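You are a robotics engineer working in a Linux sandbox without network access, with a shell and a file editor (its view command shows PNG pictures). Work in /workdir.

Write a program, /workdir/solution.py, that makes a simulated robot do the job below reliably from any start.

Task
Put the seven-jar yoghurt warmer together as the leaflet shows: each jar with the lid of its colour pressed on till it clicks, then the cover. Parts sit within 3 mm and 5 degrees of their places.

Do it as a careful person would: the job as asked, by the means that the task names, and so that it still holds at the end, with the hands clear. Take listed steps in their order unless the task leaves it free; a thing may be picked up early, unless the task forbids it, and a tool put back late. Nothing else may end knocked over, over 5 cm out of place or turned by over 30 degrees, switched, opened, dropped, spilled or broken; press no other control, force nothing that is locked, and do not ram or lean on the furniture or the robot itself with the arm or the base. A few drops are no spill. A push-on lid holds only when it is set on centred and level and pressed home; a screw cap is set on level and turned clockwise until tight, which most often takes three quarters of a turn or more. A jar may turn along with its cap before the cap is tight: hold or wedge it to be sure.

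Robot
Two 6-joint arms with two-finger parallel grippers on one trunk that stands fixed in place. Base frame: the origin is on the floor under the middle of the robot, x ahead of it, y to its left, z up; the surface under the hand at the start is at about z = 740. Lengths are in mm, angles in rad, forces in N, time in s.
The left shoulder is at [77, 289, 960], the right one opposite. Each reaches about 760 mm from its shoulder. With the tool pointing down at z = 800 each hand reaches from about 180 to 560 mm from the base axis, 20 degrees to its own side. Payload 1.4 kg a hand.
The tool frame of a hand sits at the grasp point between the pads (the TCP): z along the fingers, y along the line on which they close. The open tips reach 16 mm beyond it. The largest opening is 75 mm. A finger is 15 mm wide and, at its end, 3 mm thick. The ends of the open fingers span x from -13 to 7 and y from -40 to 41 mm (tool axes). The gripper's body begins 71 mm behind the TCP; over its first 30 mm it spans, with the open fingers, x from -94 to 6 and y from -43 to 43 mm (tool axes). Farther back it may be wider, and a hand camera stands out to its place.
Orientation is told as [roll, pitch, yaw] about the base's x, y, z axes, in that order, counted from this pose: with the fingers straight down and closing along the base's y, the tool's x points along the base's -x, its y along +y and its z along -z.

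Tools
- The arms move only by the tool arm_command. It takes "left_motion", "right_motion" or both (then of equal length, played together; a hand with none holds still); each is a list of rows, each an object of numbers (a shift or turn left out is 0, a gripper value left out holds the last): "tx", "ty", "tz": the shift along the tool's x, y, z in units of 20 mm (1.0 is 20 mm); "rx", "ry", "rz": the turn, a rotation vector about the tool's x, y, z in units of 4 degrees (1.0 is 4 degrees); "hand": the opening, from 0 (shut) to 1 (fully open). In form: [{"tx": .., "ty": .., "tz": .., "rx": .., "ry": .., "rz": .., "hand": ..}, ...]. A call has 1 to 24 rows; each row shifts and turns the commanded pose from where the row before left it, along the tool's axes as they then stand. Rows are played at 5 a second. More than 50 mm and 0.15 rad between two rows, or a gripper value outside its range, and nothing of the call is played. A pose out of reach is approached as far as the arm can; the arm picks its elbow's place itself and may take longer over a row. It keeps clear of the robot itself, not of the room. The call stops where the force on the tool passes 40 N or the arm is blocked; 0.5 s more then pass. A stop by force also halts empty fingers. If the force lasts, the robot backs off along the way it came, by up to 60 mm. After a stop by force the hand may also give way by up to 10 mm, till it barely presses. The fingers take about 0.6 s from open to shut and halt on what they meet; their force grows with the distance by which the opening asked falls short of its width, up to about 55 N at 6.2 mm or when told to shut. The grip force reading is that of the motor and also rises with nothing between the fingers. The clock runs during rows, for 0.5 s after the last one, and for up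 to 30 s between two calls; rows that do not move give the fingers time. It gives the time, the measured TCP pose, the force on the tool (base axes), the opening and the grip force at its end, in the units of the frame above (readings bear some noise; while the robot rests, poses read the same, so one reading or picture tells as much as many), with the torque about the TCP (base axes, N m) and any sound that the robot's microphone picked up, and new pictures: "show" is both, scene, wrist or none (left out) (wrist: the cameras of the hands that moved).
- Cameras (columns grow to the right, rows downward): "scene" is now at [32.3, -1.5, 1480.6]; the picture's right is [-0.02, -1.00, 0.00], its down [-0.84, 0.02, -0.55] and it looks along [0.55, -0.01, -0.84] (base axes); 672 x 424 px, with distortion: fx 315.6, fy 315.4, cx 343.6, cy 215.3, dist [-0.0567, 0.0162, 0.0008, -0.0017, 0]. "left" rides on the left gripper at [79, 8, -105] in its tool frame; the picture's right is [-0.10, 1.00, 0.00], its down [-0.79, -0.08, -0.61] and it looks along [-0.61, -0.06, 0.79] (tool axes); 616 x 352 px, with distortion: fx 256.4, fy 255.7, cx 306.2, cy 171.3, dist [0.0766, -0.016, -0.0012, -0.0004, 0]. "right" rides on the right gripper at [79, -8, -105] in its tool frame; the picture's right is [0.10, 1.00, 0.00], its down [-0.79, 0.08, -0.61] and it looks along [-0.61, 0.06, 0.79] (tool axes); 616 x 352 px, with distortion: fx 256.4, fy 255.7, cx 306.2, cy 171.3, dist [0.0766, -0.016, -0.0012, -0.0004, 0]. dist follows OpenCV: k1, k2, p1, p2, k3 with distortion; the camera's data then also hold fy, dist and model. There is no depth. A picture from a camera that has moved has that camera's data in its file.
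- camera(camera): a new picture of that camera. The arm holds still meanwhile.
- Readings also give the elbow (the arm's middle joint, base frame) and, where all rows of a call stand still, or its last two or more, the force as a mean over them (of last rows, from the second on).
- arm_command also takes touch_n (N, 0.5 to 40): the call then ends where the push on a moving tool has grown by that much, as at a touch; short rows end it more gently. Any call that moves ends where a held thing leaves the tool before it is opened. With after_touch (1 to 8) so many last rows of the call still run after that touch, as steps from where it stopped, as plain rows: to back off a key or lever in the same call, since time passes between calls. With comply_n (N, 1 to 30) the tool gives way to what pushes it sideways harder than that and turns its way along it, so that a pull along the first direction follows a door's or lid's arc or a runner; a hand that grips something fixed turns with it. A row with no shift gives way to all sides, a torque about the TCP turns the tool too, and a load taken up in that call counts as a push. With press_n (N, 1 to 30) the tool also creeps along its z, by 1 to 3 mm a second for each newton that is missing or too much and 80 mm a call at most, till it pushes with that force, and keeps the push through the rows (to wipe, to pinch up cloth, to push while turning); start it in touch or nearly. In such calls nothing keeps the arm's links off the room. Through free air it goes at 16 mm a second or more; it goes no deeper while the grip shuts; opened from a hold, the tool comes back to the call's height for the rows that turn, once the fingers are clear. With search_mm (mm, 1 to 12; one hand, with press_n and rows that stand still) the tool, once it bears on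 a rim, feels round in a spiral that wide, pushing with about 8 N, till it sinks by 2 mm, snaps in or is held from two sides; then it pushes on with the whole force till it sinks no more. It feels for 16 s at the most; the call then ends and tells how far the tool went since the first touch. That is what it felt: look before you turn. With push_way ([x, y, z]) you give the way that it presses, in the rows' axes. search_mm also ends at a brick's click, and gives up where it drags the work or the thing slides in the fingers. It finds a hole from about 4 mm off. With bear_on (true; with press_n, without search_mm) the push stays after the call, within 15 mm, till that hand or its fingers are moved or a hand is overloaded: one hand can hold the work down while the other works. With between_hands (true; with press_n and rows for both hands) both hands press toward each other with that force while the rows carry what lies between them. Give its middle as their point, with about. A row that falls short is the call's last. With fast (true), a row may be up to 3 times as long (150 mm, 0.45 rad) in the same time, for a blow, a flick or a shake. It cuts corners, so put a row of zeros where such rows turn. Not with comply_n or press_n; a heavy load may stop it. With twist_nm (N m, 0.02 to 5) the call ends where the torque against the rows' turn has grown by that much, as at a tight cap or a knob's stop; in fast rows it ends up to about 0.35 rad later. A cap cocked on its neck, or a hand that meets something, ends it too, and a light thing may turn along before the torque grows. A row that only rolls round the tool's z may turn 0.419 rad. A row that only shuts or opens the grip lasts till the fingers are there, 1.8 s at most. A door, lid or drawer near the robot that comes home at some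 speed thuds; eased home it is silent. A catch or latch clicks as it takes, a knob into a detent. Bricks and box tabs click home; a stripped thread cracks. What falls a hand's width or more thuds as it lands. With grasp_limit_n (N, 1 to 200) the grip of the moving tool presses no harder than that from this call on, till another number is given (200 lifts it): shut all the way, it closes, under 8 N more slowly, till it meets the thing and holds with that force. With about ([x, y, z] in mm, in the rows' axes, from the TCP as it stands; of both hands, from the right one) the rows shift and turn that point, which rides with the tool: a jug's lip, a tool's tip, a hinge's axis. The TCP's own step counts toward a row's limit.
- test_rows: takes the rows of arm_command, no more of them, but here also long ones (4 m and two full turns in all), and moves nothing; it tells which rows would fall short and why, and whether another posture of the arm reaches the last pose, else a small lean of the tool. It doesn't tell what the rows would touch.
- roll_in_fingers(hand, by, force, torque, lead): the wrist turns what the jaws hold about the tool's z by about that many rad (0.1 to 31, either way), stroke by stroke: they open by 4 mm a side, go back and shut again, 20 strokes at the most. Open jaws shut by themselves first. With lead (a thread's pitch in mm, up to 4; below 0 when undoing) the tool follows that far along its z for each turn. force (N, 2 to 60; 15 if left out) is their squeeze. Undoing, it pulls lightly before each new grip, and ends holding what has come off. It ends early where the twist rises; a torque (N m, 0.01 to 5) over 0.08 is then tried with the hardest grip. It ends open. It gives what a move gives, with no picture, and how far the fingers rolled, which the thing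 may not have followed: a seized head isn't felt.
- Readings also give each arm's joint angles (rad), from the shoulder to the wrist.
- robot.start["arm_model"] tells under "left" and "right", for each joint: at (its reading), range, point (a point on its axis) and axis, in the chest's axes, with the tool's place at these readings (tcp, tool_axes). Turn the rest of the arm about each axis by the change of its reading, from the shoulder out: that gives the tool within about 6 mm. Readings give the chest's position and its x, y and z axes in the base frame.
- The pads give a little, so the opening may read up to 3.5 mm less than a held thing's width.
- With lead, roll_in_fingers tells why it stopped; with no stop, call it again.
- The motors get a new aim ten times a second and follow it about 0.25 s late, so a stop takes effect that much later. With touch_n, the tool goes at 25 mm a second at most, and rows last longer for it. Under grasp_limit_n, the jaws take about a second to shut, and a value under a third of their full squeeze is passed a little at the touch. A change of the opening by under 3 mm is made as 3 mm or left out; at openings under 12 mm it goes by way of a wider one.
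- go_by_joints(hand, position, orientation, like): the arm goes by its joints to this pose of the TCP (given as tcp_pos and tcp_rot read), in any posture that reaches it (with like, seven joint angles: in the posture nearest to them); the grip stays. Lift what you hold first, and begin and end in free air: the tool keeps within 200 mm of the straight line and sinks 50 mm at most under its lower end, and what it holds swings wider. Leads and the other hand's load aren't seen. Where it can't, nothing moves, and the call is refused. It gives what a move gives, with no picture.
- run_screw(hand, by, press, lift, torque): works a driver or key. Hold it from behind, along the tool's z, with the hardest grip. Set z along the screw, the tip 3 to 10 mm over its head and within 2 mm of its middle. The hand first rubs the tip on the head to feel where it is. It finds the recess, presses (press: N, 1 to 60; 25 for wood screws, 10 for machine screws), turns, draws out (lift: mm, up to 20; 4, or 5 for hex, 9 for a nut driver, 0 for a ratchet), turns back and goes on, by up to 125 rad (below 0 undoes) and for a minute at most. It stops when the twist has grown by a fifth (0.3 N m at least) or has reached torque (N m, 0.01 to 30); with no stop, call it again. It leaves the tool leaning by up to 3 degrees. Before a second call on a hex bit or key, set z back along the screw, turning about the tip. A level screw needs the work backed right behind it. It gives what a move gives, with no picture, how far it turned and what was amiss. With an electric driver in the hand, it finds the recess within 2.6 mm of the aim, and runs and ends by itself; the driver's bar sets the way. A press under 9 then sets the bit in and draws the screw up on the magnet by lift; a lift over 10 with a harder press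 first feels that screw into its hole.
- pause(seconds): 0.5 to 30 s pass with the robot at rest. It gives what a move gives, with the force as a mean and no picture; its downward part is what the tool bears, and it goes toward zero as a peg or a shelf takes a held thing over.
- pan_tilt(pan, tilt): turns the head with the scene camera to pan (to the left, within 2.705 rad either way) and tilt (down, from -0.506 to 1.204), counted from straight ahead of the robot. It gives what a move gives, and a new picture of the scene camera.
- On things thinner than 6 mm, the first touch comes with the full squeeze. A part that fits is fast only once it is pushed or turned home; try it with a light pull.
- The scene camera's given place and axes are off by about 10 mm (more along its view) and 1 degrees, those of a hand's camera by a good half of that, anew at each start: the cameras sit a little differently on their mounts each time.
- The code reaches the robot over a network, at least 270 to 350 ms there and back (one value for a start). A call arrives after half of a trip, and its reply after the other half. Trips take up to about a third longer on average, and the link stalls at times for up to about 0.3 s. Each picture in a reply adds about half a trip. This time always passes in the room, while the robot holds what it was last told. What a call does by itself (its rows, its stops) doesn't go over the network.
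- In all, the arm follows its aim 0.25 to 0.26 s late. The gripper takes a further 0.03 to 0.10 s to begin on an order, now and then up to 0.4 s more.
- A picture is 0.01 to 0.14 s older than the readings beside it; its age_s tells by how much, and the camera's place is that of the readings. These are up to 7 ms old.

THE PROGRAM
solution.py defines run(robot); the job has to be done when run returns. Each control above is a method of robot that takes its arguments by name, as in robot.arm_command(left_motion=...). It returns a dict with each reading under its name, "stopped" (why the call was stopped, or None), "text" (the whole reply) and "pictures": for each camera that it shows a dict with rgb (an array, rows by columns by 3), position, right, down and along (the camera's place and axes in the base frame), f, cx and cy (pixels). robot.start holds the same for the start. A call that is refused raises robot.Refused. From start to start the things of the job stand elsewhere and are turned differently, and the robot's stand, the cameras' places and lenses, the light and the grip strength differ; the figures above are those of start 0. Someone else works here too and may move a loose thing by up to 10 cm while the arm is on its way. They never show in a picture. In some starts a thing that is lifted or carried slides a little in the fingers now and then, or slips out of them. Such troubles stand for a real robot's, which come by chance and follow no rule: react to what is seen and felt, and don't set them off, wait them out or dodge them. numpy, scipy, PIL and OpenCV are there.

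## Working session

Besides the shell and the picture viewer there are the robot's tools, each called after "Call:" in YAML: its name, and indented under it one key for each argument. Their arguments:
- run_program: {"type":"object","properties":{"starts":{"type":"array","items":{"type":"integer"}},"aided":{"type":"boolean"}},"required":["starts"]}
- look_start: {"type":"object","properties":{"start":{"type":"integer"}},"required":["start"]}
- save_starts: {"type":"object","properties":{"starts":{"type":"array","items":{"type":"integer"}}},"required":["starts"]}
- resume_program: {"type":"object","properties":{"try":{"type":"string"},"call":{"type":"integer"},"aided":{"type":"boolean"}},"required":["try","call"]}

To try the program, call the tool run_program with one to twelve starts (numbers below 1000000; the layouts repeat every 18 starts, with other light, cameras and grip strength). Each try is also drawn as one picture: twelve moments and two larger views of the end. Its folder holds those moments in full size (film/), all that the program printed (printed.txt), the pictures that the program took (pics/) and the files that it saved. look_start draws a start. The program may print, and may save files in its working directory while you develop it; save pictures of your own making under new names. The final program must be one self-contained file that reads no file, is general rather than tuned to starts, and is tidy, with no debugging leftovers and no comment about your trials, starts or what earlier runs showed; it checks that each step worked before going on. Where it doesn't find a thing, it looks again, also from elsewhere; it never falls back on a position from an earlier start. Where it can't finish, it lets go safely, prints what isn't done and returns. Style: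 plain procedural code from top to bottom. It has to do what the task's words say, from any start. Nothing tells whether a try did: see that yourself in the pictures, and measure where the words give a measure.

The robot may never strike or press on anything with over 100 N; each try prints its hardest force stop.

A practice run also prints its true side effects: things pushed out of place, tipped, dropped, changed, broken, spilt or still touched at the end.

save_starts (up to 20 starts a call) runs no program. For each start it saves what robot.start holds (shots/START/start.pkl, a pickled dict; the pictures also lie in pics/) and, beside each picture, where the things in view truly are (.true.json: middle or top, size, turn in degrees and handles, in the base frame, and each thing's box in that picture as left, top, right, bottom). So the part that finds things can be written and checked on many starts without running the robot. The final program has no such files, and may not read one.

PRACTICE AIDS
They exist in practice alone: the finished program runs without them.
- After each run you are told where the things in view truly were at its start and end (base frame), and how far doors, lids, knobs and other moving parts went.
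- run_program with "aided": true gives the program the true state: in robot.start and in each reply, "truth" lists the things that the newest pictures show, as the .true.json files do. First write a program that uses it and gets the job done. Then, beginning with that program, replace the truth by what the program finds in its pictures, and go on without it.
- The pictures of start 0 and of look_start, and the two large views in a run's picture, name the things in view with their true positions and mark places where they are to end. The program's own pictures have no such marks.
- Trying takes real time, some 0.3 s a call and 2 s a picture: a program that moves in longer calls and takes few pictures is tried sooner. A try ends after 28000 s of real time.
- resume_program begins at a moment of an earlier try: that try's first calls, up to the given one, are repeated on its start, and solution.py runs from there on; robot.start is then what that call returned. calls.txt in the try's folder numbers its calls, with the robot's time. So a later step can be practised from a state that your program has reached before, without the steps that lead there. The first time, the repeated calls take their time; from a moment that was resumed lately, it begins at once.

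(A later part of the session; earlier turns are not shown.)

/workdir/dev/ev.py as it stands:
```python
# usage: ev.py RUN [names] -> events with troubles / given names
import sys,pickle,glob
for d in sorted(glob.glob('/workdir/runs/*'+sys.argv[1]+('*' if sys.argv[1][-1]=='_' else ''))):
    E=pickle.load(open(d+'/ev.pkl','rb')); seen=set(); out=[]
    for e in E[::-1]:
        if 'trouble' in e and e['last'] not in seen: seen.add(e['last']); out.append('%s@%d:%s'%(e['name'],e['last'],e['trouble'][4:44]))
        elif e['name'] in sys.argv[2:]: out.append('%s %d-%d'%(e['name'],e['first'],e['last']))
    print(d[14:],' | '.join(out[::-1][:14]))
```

```bash
cd /workdir && sed -n 1,420p src/c_job.py
```

```text
# ---------------------------------------------------------------- finding things

TABLE_MIDDLE, TABLE_HALF = np.array([455.0, -30.0, BOARD_Z]), (225, 615)
RELAY_SPOT, RIGHTING_SPOT = (320.0, 70.0, TABLE_Z), (275.0, -190.0, TABLE_Z)
# kind, colour, the outline and tint that give it away from afar, least score; the plainest to see come first
SIGNS = [(COVER, 'blue', KNOB, 'blue', 0.5), (LIDS, 'red', LID, 'red', 0.35), (LIDS, 'green', LID, 'green', 0.3),
         (LIDS, 'white', LID, 'bright', 0.3), (JARS, 'red', JAR, 'red', 0.12), (JARS, 'green', JAR, 'green', 0.07),
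         (JARS, 'white', GLASS, 'white', 0.14)]


def withdraw(site):
    """Takes the empty hands out of the head's view."""
    for arm in site.arms:
        if not arm.held and apart(tip_pose(arm)[:3, 3], arm.rest[:3, 3]) > 30:
            travel(arm, arm.rest)


def head_view(site):
    withdraw(site)
    picture = site.robot.camera(camera='scene')['pictures']['scene']
    return view_of(picture, shifted(given_pose(picture), site.head_shift), site.balance)


def hand_views(site):
    """Looks down on the table from each hand, stretch by stretch."""
    for arm in site.arms[::-1]:
        for turn in np.radians([-35, 0, 35]):
            yield travel(arm, hand_pose(arm.shoulder + 330 * heading(turn), turn, 10), opening=FULL_OPENING, look=True)
        withdraw(site)


def standing_warmer(site):
    return SimpleNamespace(kind=WARMER, at=site.warmer[:3, 3])


def survey(site, view):
    """The parts that the view shows outside the warmer, at most as many of each as are still to be put in."""
    things = [standing_warmer(site)]
    for kind, colour, outline, tint, least in SIGNS:
        count = sum(step.kind is kind and step.colour == colour for step in site.steps)
        if not count:
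            continue
        spots, scores = scan(view, outline, tint, TABLE_MIDDLE, TABLE_HALF, 5)
        peaks = (scores == maximum_filter(scores, 9)) & (scores > least)
        found = [(score * fit(view, kind.outline, colour, frame(at), [4, 4, 1, 0, 0, 0])[1], at)
                 for score, at in zip(scores[peaks], spots[peaks]) if is_vacant(at, kind, things)]
        if kind is JARS and site.upset:
            found += [(merit, place(pose, BAND_MIDDLE * UP) - JARS.radius * UP)
                      for merit, support, pose in find_fallen(view, colour, TABLE_MIDDLE, TABLE_HALF) if support > 0.4]
        found = [(sum(apart(at, miss) < 25 for miss in site.misses), merit, at) for merit, at in found]
        limit = len(things) + count
        for misses, _, at in sorted(found, key=lambda candidate: -candidate[1] * 0.3 ** candidate[0]):
            if len(things) < limit and misses < 2 and is_vacant(at, kind, things):
                things.append(SimpleNamespace(kind=kind, colour=colour, at=at))
    return things[1:]


def seek(site, step, view):
    """Finds the nearest part for the step, from the hands if the head's view shows none; notes what else stands about."""
    things = []
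    for view in itertools.chain([view], hand_views(site)):
        seen = survey(site, view)
        matches = [thing for thing in seen if thing.kind is step.kind and thing.colour == step.colour]
        things += [thing for thing in seen if is_vacant(thing.at, thing.kind, things)]
        if matches:
            withdraw(site)
            thing = min(matches, key=lambda match: apart(match.at, site.right.shoulder))
            site.around = [other for other in things if apart(other.at, thing.at) > 25] + [standing_warmer(site)]
            return thing
    raise Trouble(f'{named(step)} is not seen')


def is_vacant(at, kind, things):
    return all(apart(at, thing.at) > kind.radius + thing.kind.radius - 14 for thing in things)


def free_spot(site, view, kind, wish):
    """A spot of bare table near the wished one, with room for a thing and the fingers."""
    cell = 4
    spots = np.stack(np.meshgrid(np.arange(150, 640, cell), np.arange(-500, 400, cell), [TABLE_Z], indexing='ij'), -1)[:, :, 0]
    rgb = sample(view.rgb, project(view, spots)) + 5
    tint = rgb / rgb.sum(-1, keepdims=True)
    bare = np.linalg.norm(tint - np.median(tint[apart(spots, RELAY_SPOT) < 130], axis=0), axis=-1) < 0.055
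    room = cell * distance_transform_edt(np.pad(median_filter(bare, 3), 1))[1:-1, 1:-1]
    room = np.minimum(room, apart(spots, site.warmer[:3, 3]) - WARMER.radius - 15)
    merit = np.minimum(room, kind.radius + 45) - 0.25 * apart(spots, wish)
    return spots.reshape(-1, 3)[merit.argmax()]


# ---------------------------------------------------------------- planning the hand's pose

BODY = np.array([[5, 45, -87], [-95, 45, -87], [95, 25, -108], [95, 0, -108]])
STAND_X, STAND_Z = 165.0, 895.0


def hand_points(pose, opening):
    """The corners of the fingers, the gripper's body and its camera."""
    half = np.vstack([FINGER - [0, (FULL_OPENING - opening) / 2, 0], BODY])
    return place(pose, np.vstack([half, half * [1, -1, 1]]))


def clearance(pose, opening, things):
    """The least gap between the hand and the things, the table or the robot's stand."""
    points = hand_points(pose, opening)
    gaps = [np.maximum(points[:, 0] - STAND_X, points[:, 2] - STAND_Z), place(pose, BODY)[:, 2] - BOARD_Z]
    for thing in things:
        level, height = apart(points, thing.at), points[:, 2] - thing.at[2]
        gaps.append(np.max([level - thing.kind.radius, height - thing.kind.shoulder], 0))
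    return np.concatenate(gaps).min()


def passing_height(arm, pose, things, margin):
    """How high the finger ends have to be, near this pose, for the hand and its load to pass over the things."""
    kind = arm.held.kind
    ring = kind.radius * heading(np.linspace(0, 2 * np.pi, 24))
    load = place(pose @ arm.hold, np.vstack([ring, ring / 2, ring + kind.shoulder * UP]))
    points = np.vstack([hand_points(pose, kind.width), load])
    tops = [np.where(apart(points, thing.at) < thing.kind.radius + margin, thing.at[2] + thing.kind.height, BOARD_Z)
            for thing in things]
    return pose[2, 3] + (np.max(tops, 0) - points[:, 2]).max() + 18


def best_yaw(arm, kind, at, tilt, things):
    """The merit (below 0 if there is no good one) and yaw of the best pose for holding a thing that stands there."""
    options = []
    for turn in range(-60, 61, 5):
        yaw = outward(arm, at) + np.radians(turn)
        pose = hand_pose(at + kind.grip * UP, yaw, tilt)
        if stretch(arm, shifted(pose, 45 * UP)) < STRETCH_LIMIT - 5:
            options.append((min(clearance(pose, kind.width + 13, things), 12) - abs(turn) / 20, yaw))
    return max(options, default=(-99, 0.0))


def best_tilt(arm, thing, others, target, target_others):
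    """The tilt of the hand that serves both for taking a thing and for putting it at the target, or None."""
    merit, tilt = max((min(best_yaw(arm, thing.kind, thing.at, tilt, others)[0],
                           best_yaw(arm, thing.kind, target, tilt, target_others)[0]) - (tilt - 20) / 8, tilt)
                      for tilt in range(20, 45, 2))
    return tilt if merit > -7 else None


def upright_grasp(kind, yaw, tilt):
    return lambda pose: hand_pose(pose[:3, 3] + kind.grip * UP, yaw, tilt)


def side_grasp(way, roll, tilt):
    """The hand across a lying jar, heading toward its mouth (way 1) or its foot (-1), and rolled about its axis."""
    def grasp(pose):
        yaw = bearing(way * pose[:3, 2])
        across = frame(turn=np.radians(roll) * heading(yaw)) @ hand_pose((FALLEN.grip - FALLEN.radius) * UP, yaw, tilt)
        return shifted(across, place(pose, BAND_MIDDLE * UP))
    return grasp


def best_side_grasp(arm, pose, things):
    """The way, roll and tilt for taking a lying jar."""
    options = []
    for way, roll, tilt in itertools.product((1, -1), range(-30, 31, 6), range(0, 41, 8)):
        hand = side_grasp(way, roll, tilt)(pose)
        facing = way * pose[:3, 2] @ heading(outward(arm, pose[:3, 3]))
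        if facing > -0.2 and stretch(arm, shifted(hand, 50 * UP)) < STRETCH_LIMIT - 10:
            options.append((min(clearance(hand, 66, things), 10) - abs(roll) / 8 - abs(tilt - 16) / 8, way, roll, tilt))
    if not options:
        raise Trouble('a fallen jar is out of reach')
    return max(options)[1:]


def carrying(arm, target, yaw):
    """The pose of the finger ends that brings the held thing to the target pose."""
    pose = hand_pose((0, 0, 0), yaw, arm.tilt)
    pose = frame(turn=np.cross((pose @ arm.hold)[:3, 2], target[:3, 2])) @ pose
    return shifted(pose, target[:3, 3] - (pose @ arm.hold)[:3, 3])


# ---------------------------------------------------------------- taking and setting down

def sight(site, arm, thing, yaw, tilt):
    """Looks at a thing from close by and returns its pose; a jar may turn out to be lying."""
    lookout = hand_pose(thing.at + (max(thing.kind.height, 90) + 28) * UP - 50 * heading(yaw), yaw, tilt)
    view = travel(arm, lookout, opening=thing.kind.width + 16, look=True)
    pose = identify(view, thing, frame(thing.at - 3 * UP), [12, 12, 7, 0, 0, 0])
    if pose is None and thing.kind is JARS:
        pose = sight_fallen(view, thing)
    if pose is None:
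        site.misses.append(thing.at)
        raise Trouble(f'{named(thing)} is not where it was seen')
    return pose


def sight_fallen(view, jar):
    found = find_fallen(view, jar.colour, jar.at, (50, 50))
    return found[0][2] if found and found[0][1] > 0.5 else None


def pick(arm, thing, pose, grasp, tilt):
    """Homes in on a thing seen at the pose and grips it; grasp gives the hand's pose for the thing's."""
    kind, across = thing.kind, grasp(pose)[:3, 1]
    above = shifted(grasp(pose), (kind.height - kind.grip + 12) * (UP - across[2] * across))
    over = within_reach(arm, shifted(above, 0.7 * UP * max(tip_pose(arm)[2, 3] - above[2, 3], 0)))
    pose = follow(move(arm, over, above, look=True), thing, pose, 9)
    if lower(arm, grasp(pose)) > 5:
        raise Trouble(f'something is in the way of the fingers at {named(thing)}')
    pose = follow(move(arm, look=True), thing, pose, 5)
    settle(arm, grasp(pose), 1.6)
    arm.held, arm.tilt, arm.hold = thing, tilt, np.linalg.inv(tip_pose(arm)) @ pose
    grip(arm, 0)
    if abs(gap(arm) - kind.width) > 4:
        let_go(arm)
        raise Trouble(f'the fingers have not closed squarely on {named(thing)}')


def follow(view, thing, pose, tolerance):
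    """The thing's pose in a closer view."""
    closer = locate(view, thing, pose, [3, 3, 3, 1, 1, 2 * (thing.kind is FALLEN)])
    if closer is None or np.linalg.norm((closer - pose)[:3, 3]) > tolerance:
        raise Trouble(f'{named(thing)} has moved')
    return closer


def see_held(arm, view):
    """Measures how the held thing sits in the fingers and masks it out of the view. Tells whether it was seen."""
    thing, tip = arm.held, tip_pose(arm)
    for spread in ([3, 3, 3, 2, 2, 0], [7, 7, 8, 7, 7, 0]):
        pose = locate(view, thing, tip @ arm.hold, spread)
        if pose is not None:
            arm.hold = np.linalg.inv(tip) @ pose
            radius, foot, top = (thing.kind.radius, 0, 50) if thing.kind is JARS else thing.kind.opaque
            ring = radius * heading(np.linspace(0, 2 * np.pi, 40))
            hide(view, place(pose, np.vstack([ring + foot * UP, ring + top * UP])), 2)
            return True
    return False


def let_go(arm):
    """Opens a little and rises off the thing."""
    kind, arm.held = arm.held.kind, None
    grip(arm, kind.width + 9)
    move(arm, within_reach(arm, shifted(tip_pose(arm), (kind.height - kind.grip + 20) * UP)), step=20)


def carry(arm, goal, things):
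    """Takes the held thing to the goal, no higher than the things on the way call for. Returns the view from there."""
    start = tip_pose(arm)
    way = way_between(start, goal)
    shares = np.linspace(0, 1, int(max(np.linalg.norm(way[:3]) / 26, np.linalg.norm(way[3:]) / 0.085)) + 2)
    poses, gone = [nudged(start, way * share) for share in shares], shares * apart(way[:3], 0)
    heights = [passing_height(arm, pose, things, min(4 + far / 3, 20)) for pose, far in zip(poses, gone)]
    heights = np.max(heights - np.maximum(abs(gone - gone[:, None]) - 26, 0), 1)
    poses = [within_reach(arm, shifted(pose, UP * (height - pose[2, 3]))) for pose, height in zip(poses, heights)]
    return move(arm, *poses, within_reach(arm, goal), look=True)


def set_down(site, arm, at):
    """Puts the held thing on the table: standing, or lying crosswise if the hand holds it on its side."""
    axis = (hand_pose(at, np.pi / 2, arm.tilt) @ arm.hold)[:3, 2]
    if axis[2] > 0.7:
        target, yaw = frame(at), best_yaw(arm, arm.held.kind, at, arm.tilt, site.around)[1]
    else:
        target, yaw = shifted(lying(np.sign(axis[1]) * np.pi / 2), at), np.pi / 2
    see_held(arm, carry(arm, carrying(arm, shifted(target, 30 * UP), yaw), site.around))
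    lower(arm, carrying(arm, shifted(target, -12 * UP), yaw))
    let_go(arm)


def take_fallen(site, arm, colour, pose, spot):
    """Lays a fallen jar on the spot and takes it again with the hand leaning back, so that it can be turned upright."""
    jar = SimpleNamespace(kind=FALLEN, colour=colour, at=spot)
    way, roll, tilt = best_side_grasp(arm, pose, site.around)
    pick(arm, jar, pose, side_grasp(way, roll, tilt), tilt)
    set_down(site, arm, jar.at)
    travel(arm, hand_pose(jar.at + 140 * UP, 0, 0))
    pose = sight_fallen(move(arm, hand_pose(jar.at + 100 * UP, way * np.pi / 2, -38), opening=FULL_OPENING, look=True), jar)
    if pose is None or way * pose[1, 2] < 0.8:
        raise Trouble(f'{named(jar)} has rolled away')
    pick(arm, jar, pose, side_grasp(1, 0, -38), 90 - 38)


def fetch(site, step):
    """Gets the step's thing into the right hand, by way of the table's middle where it is out of reach or lying."""
    target, view = place(site.warmer, step.at), head_view(site)
    thing, spot = seek(site, step, view), free_spot(site, view, step.kind, RELAY_SPOT)
    for _ in range(2):
        arm, tilt = site.right, best_tilt(site.right, thing, site.around, target, contents_in_base(site, target))
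        direct = tilt is not None
        if not direct:
            arm = min(site.arms, key=lambda arm: apart(thing.at, arm.shoulder))
            tilt = best_tilt(arm, thing, site.around, spot, site.around)
        if tilt is None:
            break
        yaw = best_yaw(arm, thing.kind, thing.at, tilt, site.around)[1]
        pose = sight(site, arm, thing, yaw, tilt)
        if lean(pose) > 45:
            take_fallen(site, arm, thing.colour, pose, free_spot(site, view, FALLEN, RIGHTING_SPOT))
        else:
            pick(arm, thing, pose, upright_grasp(thing.kind, yaw, tilt), tilt)
            if direct:
                return
        set_down(site, arm, spot)
        thing.at = spot
        withdraw(site)
    site.misses.append(thing.at)
    raise Trouble(f'{named(step)} is out of reach')


# ---------------------------------------------------------------- assembling

LID_SEAT, COVER_SEAT = 59.0, 48.0


def leaflet_steps():
    """White in the middle, then red and green by turns with green at the label; jars, lids, cover."""
    def step(kind, colour, at, jar=None):
        return SimpleNamespace(kind=kind, colour=colour, at=at, jar=jar, tried=False)

    wells = [('white', 0), ('red', 2), ('red', 4), ('red', 6), ('green', 1), ('green', 3), ('green', 5)]
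    jars = [step(JARS, colour, well_centres()[k] + WELL_FLOOR * UP) for colour, k in wells]
    lids = [step(LIDS, jar.colour, jar.at + LID_SEAT * UP, jar) for jar in jars]
    return jars + lids + [step(COVER, 'blue', COVER_SEAT * UP)]


def contents_in_base(site, but_near):
    things = [SimpleNamespace(kind=thing.kind, at=place(site.warmer, thing.at)) for thing in site.contents]
    return [thing for thing in things if apart(thing.at, but_near) > 20]


def see_warmer(site, view, spread):
    """Updates the warmer's pose from a view of the right hand."""
    pose, support = fit(view, filled_warmer(site.contents), None, site.warmer, [spread] * 3 + [0.8] * 3)
    if support < 0.3:
        raise Trouble('the warmer is not where it was seen')
    site.warmer = pose


def see_seated(site, view, thing, spread):
    """The pose in the warmer's axes of a thing that is expected at its place there, or None."""
    around = [other for other in site.contents if other is not thing] + [thing]
    outline = in_sight(thing.kind.outline, 0, [SimpleNamespace(kind=o.kind, at=o.at - thing.at) for o in around])
    pose, support = fit(view, outline, thing.colour, site.warmer @ frame(thing.at), spread)
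    return np.linalg.inv(site.warmer) @ pose if support > 0.38 else None


def see_both(site, view, spread):
    """Measures the held thing and the warmer in one view."""
    if not see_held(site.right, view):
        raise Trouble(f'{named(site.right.held)} has shifted in the fingers')
    see_warmer(site, view, spread)


def align(site, step, yaw, rise, tolerance):
    """Holds the thing over its place, and corrects by sight until it is centred. Returns the place's pose."""
    arm = site.right
    for _ in range(6):
        view = move(arm, carrying(arm, site.warmer @ frame(step.at + rise * UP), yaw), step=20, look=True)
        see_both(site, view, 2)
        seen = see_seated(site, view, step.jar, [1.5, 1.5, 0.7, 0, 0, 0]) if step.jar else None
        if seen is not None:
            step.jar.at[:2] = step.at[:2] = seen[:2, 3]
        target = site.warmer @ frame(step.at)
        if apart((np.linalg.inv(target) @ tip_pose(arm) @ arm.hold)[:3, 3], 0) < tolerance:
            break
    return target


def bear_down(arm, pose, limit):
    """Pushes down at the pose, harder and harder, until a lid clicks or the push has reached the limit."""
    for _ in range(14):
        if arm.clicked or arm.reply[arm.name + '_ft_force'][2] > limit:
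            break
        command(arm, rows_to(arm, [shifted(pose, -4 * UP)], 6))


def put_in(site, step):
    """Carries the held thing to its place in the warmer and lets go of it there."""
    arm = site.right
    target = site.warmer @ frame(step.at)
    yaw = best_yaw(arm, step.kind, target[:3, 3], arm.tilt, contents_in_base(site, target[:3, 3]))[1]
    over = step.at * [1, 1, 0] + (WARMER.height + 18) * UP
    step.tried = True
    see_both(site, carry(arm, carrying(arm, frame(place(site.warmer, over) - 35 * heading(yaw)), yaw), site.around), 5)
    move(arm, within_reach(arm, carrying(arm, site.warmer @ frame(over), yaw)))
    if step.kind is LIDS:
        target = align(site, step, yaw, 13, 0.9)
        for rise in (8, 4, 0):
            command(arm, rows_to(arm, [carrying(arm, target @ frame(rise * UP), yaw)], 6))
        bear_down(arm, carrying(arm, target, yaw), 20)
    else:
        target = align(site, step, yaw, 27 if step.kind is JARS else 16, 1.2)
        if lower(arm, carrying(arm, target @ frame(-2 * UP), yaw)) > 7:
            raise Trouble(f'{named(step)} does not go down into its place')
    let_go(arm)


def inspect(site, step):
    """Looks at the step's place. Returns the pose of its thing in the warmer's axes, or None if it is not there."""
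    arm = site.right
    at = place(site.warmer, step.at)
    yaw = outward(arm, at)
    lookout = hand_pose(at * [1, 1, 0] + (CLEAR_Z + step.kind.grip / 2) * UP - 30 * heading(yaw), yaw, 22)
    view = travel(arm, lookout, opening=FULL_OPENING, look=True)
    see_warmer(site, view, 3)
    pose = see_seated(site, view, step, [2, 2, 3, 2, 2, 0])
    if pose is None:
        pose = identify(view, step, site.warmer @ frame(step.at + 8 * UP), [10, 10, 8, 8, 8, 0])
        return None if pose is None else np.linalg.inv(site.warmer) @ pose
    return pose


def press_home(site, pose):
    """Presses the middle of a lid that lies on its jar with the shut fingers."""
    arm = site.right
    top = place(site.warmer @ pose, LIDS.height * UP)
    touch = hand_pose(top, outward(arm, top), 15) @ frame(-FINGER[2] * [1, 0, 0])
    move(arm, shifted(touch, 25 * UP), opening=0)
    settle(arm, shifted(touch, 6 * UP), 1.5)
    bear_down(arm, touch, 33)
    move(arm, shifted(touch, 30 * UP), step=20)
```

```bash
cd /workdir && sed -n '421,$p' src/c_job.py
```

```text
def is_home(site, step, pose):
    """Tells whether the thing seen at this pose sits right; a lid must have clicked, and is pressed if it has not."""
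    seated = pose is not None and apart(pose[:3, 3], step.at) < 3.5 and abs(pose[2, 3] - step.at[2]) < 3 and lean(pose) < 4.5
    if step.kind is not LIDS:
        return seated
    if seated and not site.right.clicked:
        press_home(site, pose)
    return site.right.clicked


def carry_out(site, step):
    """Brings the step's thing to its place, going on from wherever an earlier attempt has left it."""
    arm, target = site.right, place(site.warmer, step.at)
    for attempt in range(4):
        pose = inspect(site, step) if step.tried and not arm.clicked else None
        if is_home(site, step, pose):
            step.at[:2] = step.at[:2] if pose is None else pose[:2, 3]
            return
        if pose is None:
            fetch(site, step)
        else:
            thing = SimpleNamespace(kind=step.kind, colour=step.colour, at=place(site.warmer, pose[:3, 3]))
            yaw = best_yaw(arm, step.kind, thing.at, 22, contents_in_base(site, target))[1]
            move(arm, opening=step.kind.width + 12)
            pick(arm, thing, site.warmer @ pose, upright_grasp(step.kind, yaw, 22), 22)
        put_in(site, step)
    raise Trouble(f'{named(step)} does not sit right')


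# ---------------------------------------------------------------- the job

def find_labelled_warmer(site, view):
    """The warmer's pose as the head sees it, with its x axis toward the label."""
    pose, support = find_warmer(view, np.array([480.0, 0.0, TABLE_Z]), (170, 330))
    if not site.contents:
        gains = colour_balance(view, pose)
        site.balance, view.rgb = site.balance * gains, view.rgb * gains
    yaw = label_yaw(view, pose)
    if support < 0.3 or yaw is None:
        raise Trouble('the warmer is not seen')
    return frame(pose[:3, 3], yaw * UP)


def set_up(site):
    """Finds the warmer, and uses it to bring the cameras and both arms into agreement."""
    seen = find_labelled_warmer(site, head_view(site))
    for arm in site.arms:
        warmer = calibrate_arm(arm, shifted(seen, (TABLE_Z - seen[2, 3]) * UP))
        withdraw(site)
    if np.abs(find_labelled_warmer(site, head_view(site)) - seen).max() > 4:
        raise Trouble('the warmer has moved')
    site.warmer, site.head_shift = warmer, (warmer - seen)[:3, 3]


def put_down_all(site):
    for arm in site.arms:
        if arm.held:
            set_down(site, arm, free_spot(site, head_view(site), arm.held.kind, RELAY_SPOT))


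def recover(site):
    """Frees the hands and looks whether the warmer is still in its place."""
    put_down_all(site)
    view = head_view(site)
    seen = find_labelled_warmer(site, view)
    ray = (seen - view.pose)[:3, 3]
    seen = shifted(seen, ray * (TABLE_Z - seen[2, 3]) / ray[2])
    change = way_between(site.warmer, seen)
    if apart(change, 0) > 8 or abs(change[5]) > 0.05:
        site.warmer = seen


def run(robot):
    left, right = make_arm(robot, 'left'), make_arm(robot, 'right')
    site = SimpleNamespace(robot=robot, arms=(left, right), right=right, warmer=None, steps=leaflet_steps(),
                           contents=[], around=[], misses=[], upset=False, head_shift=np.zeros(3), balance=1.0)
    failures = 0
    while site.steps and failures < 7:
        try:
            if site.warmer is None:
                set_up(site)
            elif failures:
                recover(site)
            carry_out(site, site.steps[0])
            site.contents.append(site.steps.pop(0))
            failures, right.clicked = 0, False
        except (Trouble, robot.Refused) as trouble:
            print(f'Setback: {trouble}.')
            failures, site.upset = failures + 1, True
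    for tidy_up in (put_down_all, put_down_all, withdraw):
        try:
            tidy_up(site)
        except (Trouble, robot.Refused) as trouble:
            print(f'Setback: {trouble}.')
    print('Not in place: ' + ', '.join(map(named, site.steps)) + '.' if site.steps else 'The warmer is put together.')
```

```bash
cd /workdir && cat dev/wrap.py dev/mk.sh dev/res.py dev/al.py dev/sh.py dev/lg.py dev/bd.py; ls; ls runs 2>/dev/null | tail -20
```

```text
# ---- development recorder
import pickle as _pickle, time as _time, traceback as _tb, zlib as _zlib, sys as _sys
_LOG, _FITS, _EV = [], [], []
def _strip(r):
    r = dict(r); r['pictures'] = {k: {**{a: b for a, b in p.items() if a != 'rgb'}, 'crc': _zlib.crc32(np.ascontiguousarray(p['rgb']))} for k, p in (r.get('pictures') or {}).items()}
    return r
def _by(): return [f.name for f in _tb.extract_stack() if f.name[0] not in '_<' and f.name not in ('run', 'call', 'main')][-5:]
class _Rec:
    def __init__(s, robot): s._r = robot; s.start = robot.start; s.Refused = robot.Refused; _LOG.append(('start', {}, _strip(robot.start)))
    def __getattr__(s, name):
        def call(**kw):
            r = getattr(s._r, name)(**kw); _LOG.append((name, kw, dict(_strip(r), by=_by()))); return r
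        return call
_view_of, _fit, _run = view_of, fit, run
def view_of(picture, *a, **k):
    v = _view_of(picture, *a, **k); v.crc = _zlib.crc32(np.ascontiguousarray(picture['rgb'])); v.balance = a[1] if len(a) > 1 else 1.0; return v
def fit(view, outline, colour, guess, spread, *a, **k):
    pose, support = _fit(view, outline, colour, guess, spread, *a, **k)
    name = [n for n, o in globals().items() if o is outline]
    _FITS.append(dict(call=len(_LOG) - 1, crc=view.crc, cam=view.pose.copy(), balance=view.balance, free=_zlib.compress(np.packbits(view.free > .5).tobytes()), shape=name[0] if name else '?',
                      colour=colour, guess=guess.copy(), spread=list(spread), pose=pose.copy(), support=support, by=_by()[:-1],
                      points=[np.asarray(x, 'f4' if i < 2 else 'i1') for i, x in enumerate(outline(place(np.linalg.inv(pose), view.pose[:3, 3])))]))
    return pose, support
def _plain(o, depth=0):
    if isinstance(o, SimpleNamespace):
        if hasattr(o, 'rgb'): return 'view'
        if hasattr(o, 'radius'): return getattr(o, 'name', 'warmer')
        return {k: _plain(v, depth + 1) for k, v in vars(o).items() if k not in ('robot', 'reply', 'model') and depth < 3}
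    if isinstance(o, (list, tuple)): return [_plain(v, depth) for v in o]
    if callable(o): return 'f'
    return o.copy() if isinstance(o, np.ndarray) else o
def _trace(name):
    f = globals()[name]
    def _g(*a, **k):
        e = dict(name=name, first=len(_LOG) - 1, args=_plain(a)); _EV.append(e)
        try:
            r = f(*a, **k); e['result'] = _plain(r); return r
        except Trouble as t:
            e['trouble'] = str(t); raise
        finally:
            e['last'] = len(_LOG) - 1; e['after'] = _plain(a)
    globals()[name] = _g
for _n in 'sight take_fallen carry set_up survey seek free_spot pick set_down put_in align bear_down press_home inspect is_home lower recover fetch let_go carry_out'.split():
    if _n in globals(): _trace(_n)
def run(robot):
    t = _time.process_time()
    try:
        _run(_Rec(robot))
    finally:
        _pickle.dump((_LOG, _FITS), open('rec.pkl', 'wb')); _pickle.dump(_EV, open('ev.pkl', 'wb')); print('cpu %.0f calls %d' % (_time.process_time() - t, len(_LOG)))
#!/bin/sh
cd /workdir; cat src/a_vision.py src/b_arm.py "$@" > solution.py; python3 -c "import solution"; rm -rf __pycache__
# usage: res.py RUNDIR CALL  -> prints a snippet that restores the state of that run at that call (for resume_program)
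import sys,pickle,base64,glob
d=glob.glob('/workdir/runs/*'+sys.argv[1])[0]; call=int(sys.argv[2])
E=pickle.load(open(d+'/ev.pkl','rb')); L=pickle.load(open(d+'/rec.pkl','rb'))[0]
st=None
for e in E:
    for when,a in ((e['first'],e['args']),(e['last'],e['after'])):
        if when<=call and a and isinstance(a[0],dict) and 'steps' in a[0] and a[0]['warmer'] is not None and (st is None or when>=st[0]): st=(when,a[0])
S=st[1]
blob=dict(model=L[0][2]['arm_model'],pics=L[0][2]['pictures'],start={k:v for k,v in L[0][2].items() if k not in('truth',)},
  arms={a['name']:{k:a[k] for k in('errors','eye','balance','shoulder')} for a in S['arms']},site={k:S[k] for k in('warmer','head_shift','balance')},
  ats=[c['at'] for c in S['contents']])
print('''

import pickle as _pk, base64 as _b64
_ST=_pk.loads(_b64.b64decode(%r))
_make_arm=make_arm
def make_arm(robot,name):
    arm=_make_arm(SimpleNamespace(start=_ST['start']),name); arm.robot=robot; vars(arm).update(_ST['arms'][name])
    take_reply(arm,robot.pause(seconds=0.5)); return arm
def set_up(site):
    vars(site).update(_ST['site']); site.upset=%s
    for at in _ST['ats']:
        site.steps[0].at=at; site.contents.append(site.steps.pop(0))
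    if %s: del site.steps[%s:]
''' % (base64.b64encode(pickle.dumps(blob)),'True' if 'u' in sys.argv[3:] else 'False',any(x.isdigit() for x in sys.argv[3:]),([x for x in sys.argv[3:] if x.isdigit()]+['0'])[0]))
# error of (jar - lid) estimates in align views: a = from the warmer fit and the jar's place at inspection, b = jar fitted in the view
import sys; sys.path.insert(0,'/workdir/dev')
from tl import *
rows=[]
for d in sorted(sum([glob.glob('/workdir/runs/'+a+'*') for a in sys.argv[1:]],[])):
    R=Run(d); E=pickle.load(open(d+'/ev.pkl','rb')); first={}
    for e in E:
        if e['name']!='align' or e['args'][1]['kind']!='lid': continue
        jar=e['args'][1]['jar']; key=tuple(np.round(jar['at'][:2]/30)); at=first.setdefault(key,jar['at'])
        for c in range(e['first']+1,e['last']+1):
            fs={('held' if 'see_held' in f['by'] else f['by'][-1]):f for f in R.fits if f['call']==c}
            if 'held' not in fs or 'see_warmer' not in fs: continue
            lid=fs['held']['pose'][:3,3]; T=R.log[c][2]['truth']
            near=lambda w:min((t for t in T if w in t['name']),key=lambda t:apart(t['centre'],lid))
            tl_,tj=near('snap lid'),near('banded'); true=np.subtract(tj['centre'],tl_['centre'])[:2]
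            W=fs['see_warmer']['pose']; a=(place(W,at+63*UP)-place(fs['held']['pose'],6*UP))[:2]-true
            b=(place(fs['see_seated']['pose'],63*UP)-place(fs['held']['pose'],6*UP))[:2]-true if 'see_seated' in fs else a*0
            view=(lid-fs['held']['cam'][:3,3])[:2]; view/=np.linalg.norm(view); M=np.array([view,[-view[1],view[0]]])
            rows.append((d[18:],c,jar['colour'],M@a,M@b,fs.get('see_seated',fs['held'])['support']))
for col in('white','red','green'):
    r=[x for x in rows if x[2]==col]; A=np.array([x[3] for x in r]); B=np.array([x[4] for x in r])
    print(col,len(r),'a mean',A.mean(0),'sd',A.std(0),'| b median',np.median(B,0),'sd',B.std(0))
for x in rows:
    if max(np.linalg.norm(x[3]),np.linalg.norm(x[4]))>1.7: print(x[0],x[1],x[2],x[3].round(1),x[4].round(1),round(x[5],2))
# usage: sh.py RUN scale cols call[:k] ...  -> tmp/a.png with the call's fits (last, or k-th, or all with ':a')
import sys; sys.path.insert(0,'/workdir/dev')
from tl import *
R=Run(glob.glob('/workdir/runs/*'+sys.argv[1])[0]); sc=float(sys.argv[2]); ims=[]
if os.path.exists('/workdir/tmp/a.png'): os.remove('/workdir/tmp/a.png')
for a in sys.argv[4:]:
    c,k=(a.split(':')+['-1'])[:2]; fs=[f for f in R.fits if f['call']==int(c)]
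    if k=='n' or not fs:
        p=R.pic(list(R.log[int(c)][2]['pictures'].values())[0]['crc']); im=p['rgb']; im=im[::-1,::-1] if im.shape[0]==352 else im
        ims.append(cv2.resize(im,None,fx=sc,fy=sc,interpolation=cv2.INTER_CUBIC)); continue
    ims.append(R.show(fs if k=='a' else fs[int(k)],sc,None if sc<1.6 else (420,340)))
grid(ims,int(sys.argv[3]),'/workdir/tmp/a.png')
# usage: lg.py RUNDIR first last   -- one line a call, with fits and the truth of the nearest thing
import sys; sys.path.insert(0,'/workdir/dev')
from tl import *
def pose_of(r,h):
    return np.array(r[h+'_tcp_pos'])
def line(R,i,fits=True):
    name,kw,r=R.log[i]; h='left' if 'left_motion' in kw else 'right'; s='%d %.0fs %s'%(i,r.get('time',0),'>'.join(r.get('by',[])[-4:]).replace('>command','').replace('>move','.m'))
    if name=='arm_command':
        p=pose_of(r,h); s+=' %s%d %s F%s g%.1f'%(h[0],len(kw[h+'_motion']),p.round(1),np.round(r[h+'_ft_force']).astype(int),r[h+'_finger_gap'])
        ex=[l for l in r['text'].split('\n') if l.startswith('heard') or 'reach' in l]
        if r['stopped']: s+=' STOP '+r['stopped'][:70].replace('(right hand)','').replace('stopped in ','')
        s+=' '.join(['']+ex)[:60]
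        T=[t for t in r.get('truth') or [] if 'warmer' not in t['name'] or 'cover' in t['name']]
        for t in sorted(T,key=lambda t:np.linalg.norm(np.array(t['centre'])-p+[0,0,35]))[:2]:
            if np.linalg.norm(np.array(t['centre'][:2])-p[:2])<40: s+=' |%s%s %d,%d,%d t%d'%(t['name'][0],t['name'][-3],*t['centre'][:2],t['foot_top_z'][0],t['tilt'])
    if fits:
        for f in R.fits:
            if f['call']==i: s+='\n      %s %s %.2f n%d %s d%s lean %.1f'%([b for b in f['by'] if b!='locate'][-1],f['shape'][:4],f['support'],len(f['points'][0]),f['pose'][:3,3].round(1),(f['pose']-f['guess'])[:3,3].round(1),lean(f['pose']))
    return s.replace('[ ','[').replace('  ',' ').replace('  ',' ')
if __name__=='__main__':
    d=sys.argv[1]; R=Run(glob.glob('/workdir/runs/*'+d)[0])
    for i in range(int(sys.argv[2]),min(int(sys.argv[3]),len(R.log))): print(line(R,i,len(sys.argv)<5))
# one line per bear_down: tilt, distance, force series, click, lid minus jar offset
import sys; sys.path.insert(0,'/workdir/dev')
from tl import *
for d in sorted(glob.glob('/workdir/runs/'+sys.argv[1]+'*')):
    R=Run(d)
    for e in pickle.load(open(d+'/ev.pkl','rb')):
        if e['name']!='bear_down': continue
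        L=[R.log[i][2] for i in range(e['first'],e['last']+1)]; r=L[-1]; p=np.array(r['right_tcp_pos'])
        T=[t for t in r.get('truth') or [] if apart(t['centre'],p)<25 and 'warmer' not in t['name']]
        print(d[18:],e['first'],'tip' if not e['args'][0]['held'] else 't%d'%e['args'][0]['tilt'],'D%d'%apart(p,[60,-300,0]),' '.join('%.0f'%x['right_ft_force'][2] for x in L),'SNAP' if any(x.get('heard') for x in L) else '--',
          'dz%.1f'%(L[0]['right_tcp_pos'][2]-p[2]),'xy%s'%np.round(r['right_ft_force'][:2]).astype(int),[t['name'].split()[-1][0]+'%d,%d,%d t%d'%(*t['centre'][:2],t['foot_top_z'][0],t['tilt']) for t in T] if not any(x.get('heard') for x in L) else '')
dev
pics
runs
shots
solution.py
src
start0
tmp
013_start12
013_start13
013_start16
013_start2
013_start5
014_start0
014_start1
014_start12
015_start1
015_start12
016_start1
017_start1
018_start0
018_start1
018_start13
018_start20
018_start21
018_start23
018_start24
018_start4
```

```bash
cd /workdir && python3 dev/ev.py 018_ | cut -c1-200 | head -90
```

```text
018_start0 press_home@200:right arm does not reach that far | press_home@204:right arm does not reach that far | press_home@208:right arm does not reach that far | press_home@212:right arm does not re
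018_start1 carry@53:red jar is not in the fingers | pick@164:white lid has moved | pick@205:white lid has moved | pick@228:white lid has moved | pick@254:white lid is not in the fingers | pick@265:fin
018_start13 press_home@236:right arm does not reach that far | press_home@240:right arm does not reach that far | press_home@244:right arm does not reach that far | press_home@248:right arm does not r
018_start20 carry@110:green jar is not in the fingers | press_home@224:right arm does not reach that far | press_home@228:right arm does not reach that far | press_home@232:right arm does not reach th
018_start21 pick@175:red lid has moved | press_home@211:right arm does not reach that far | press_home@215:right arm does not reach that far | press_home@219:right arm does not reach that far | press_
018_start23 press_home@199:right arm does not reach that far | press_home@203:right arm does not reach that far | press_home@207:right arm does not reach that far | press_home@211:right arm does not r
018_start24 fetch@14:white jar is out of reach | sight@17:white jar is not where it was seen | press_home@204:right arm does not reach that far | press_home@208:right arm does not reach that far | pre
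018_start4 carry@21:right arm stopped in row 4 (right hand): | carry@23:white jar is not in the fingers | sight@29:white jar is not where it was seen | press_home@342:right arm does not reach that far
```

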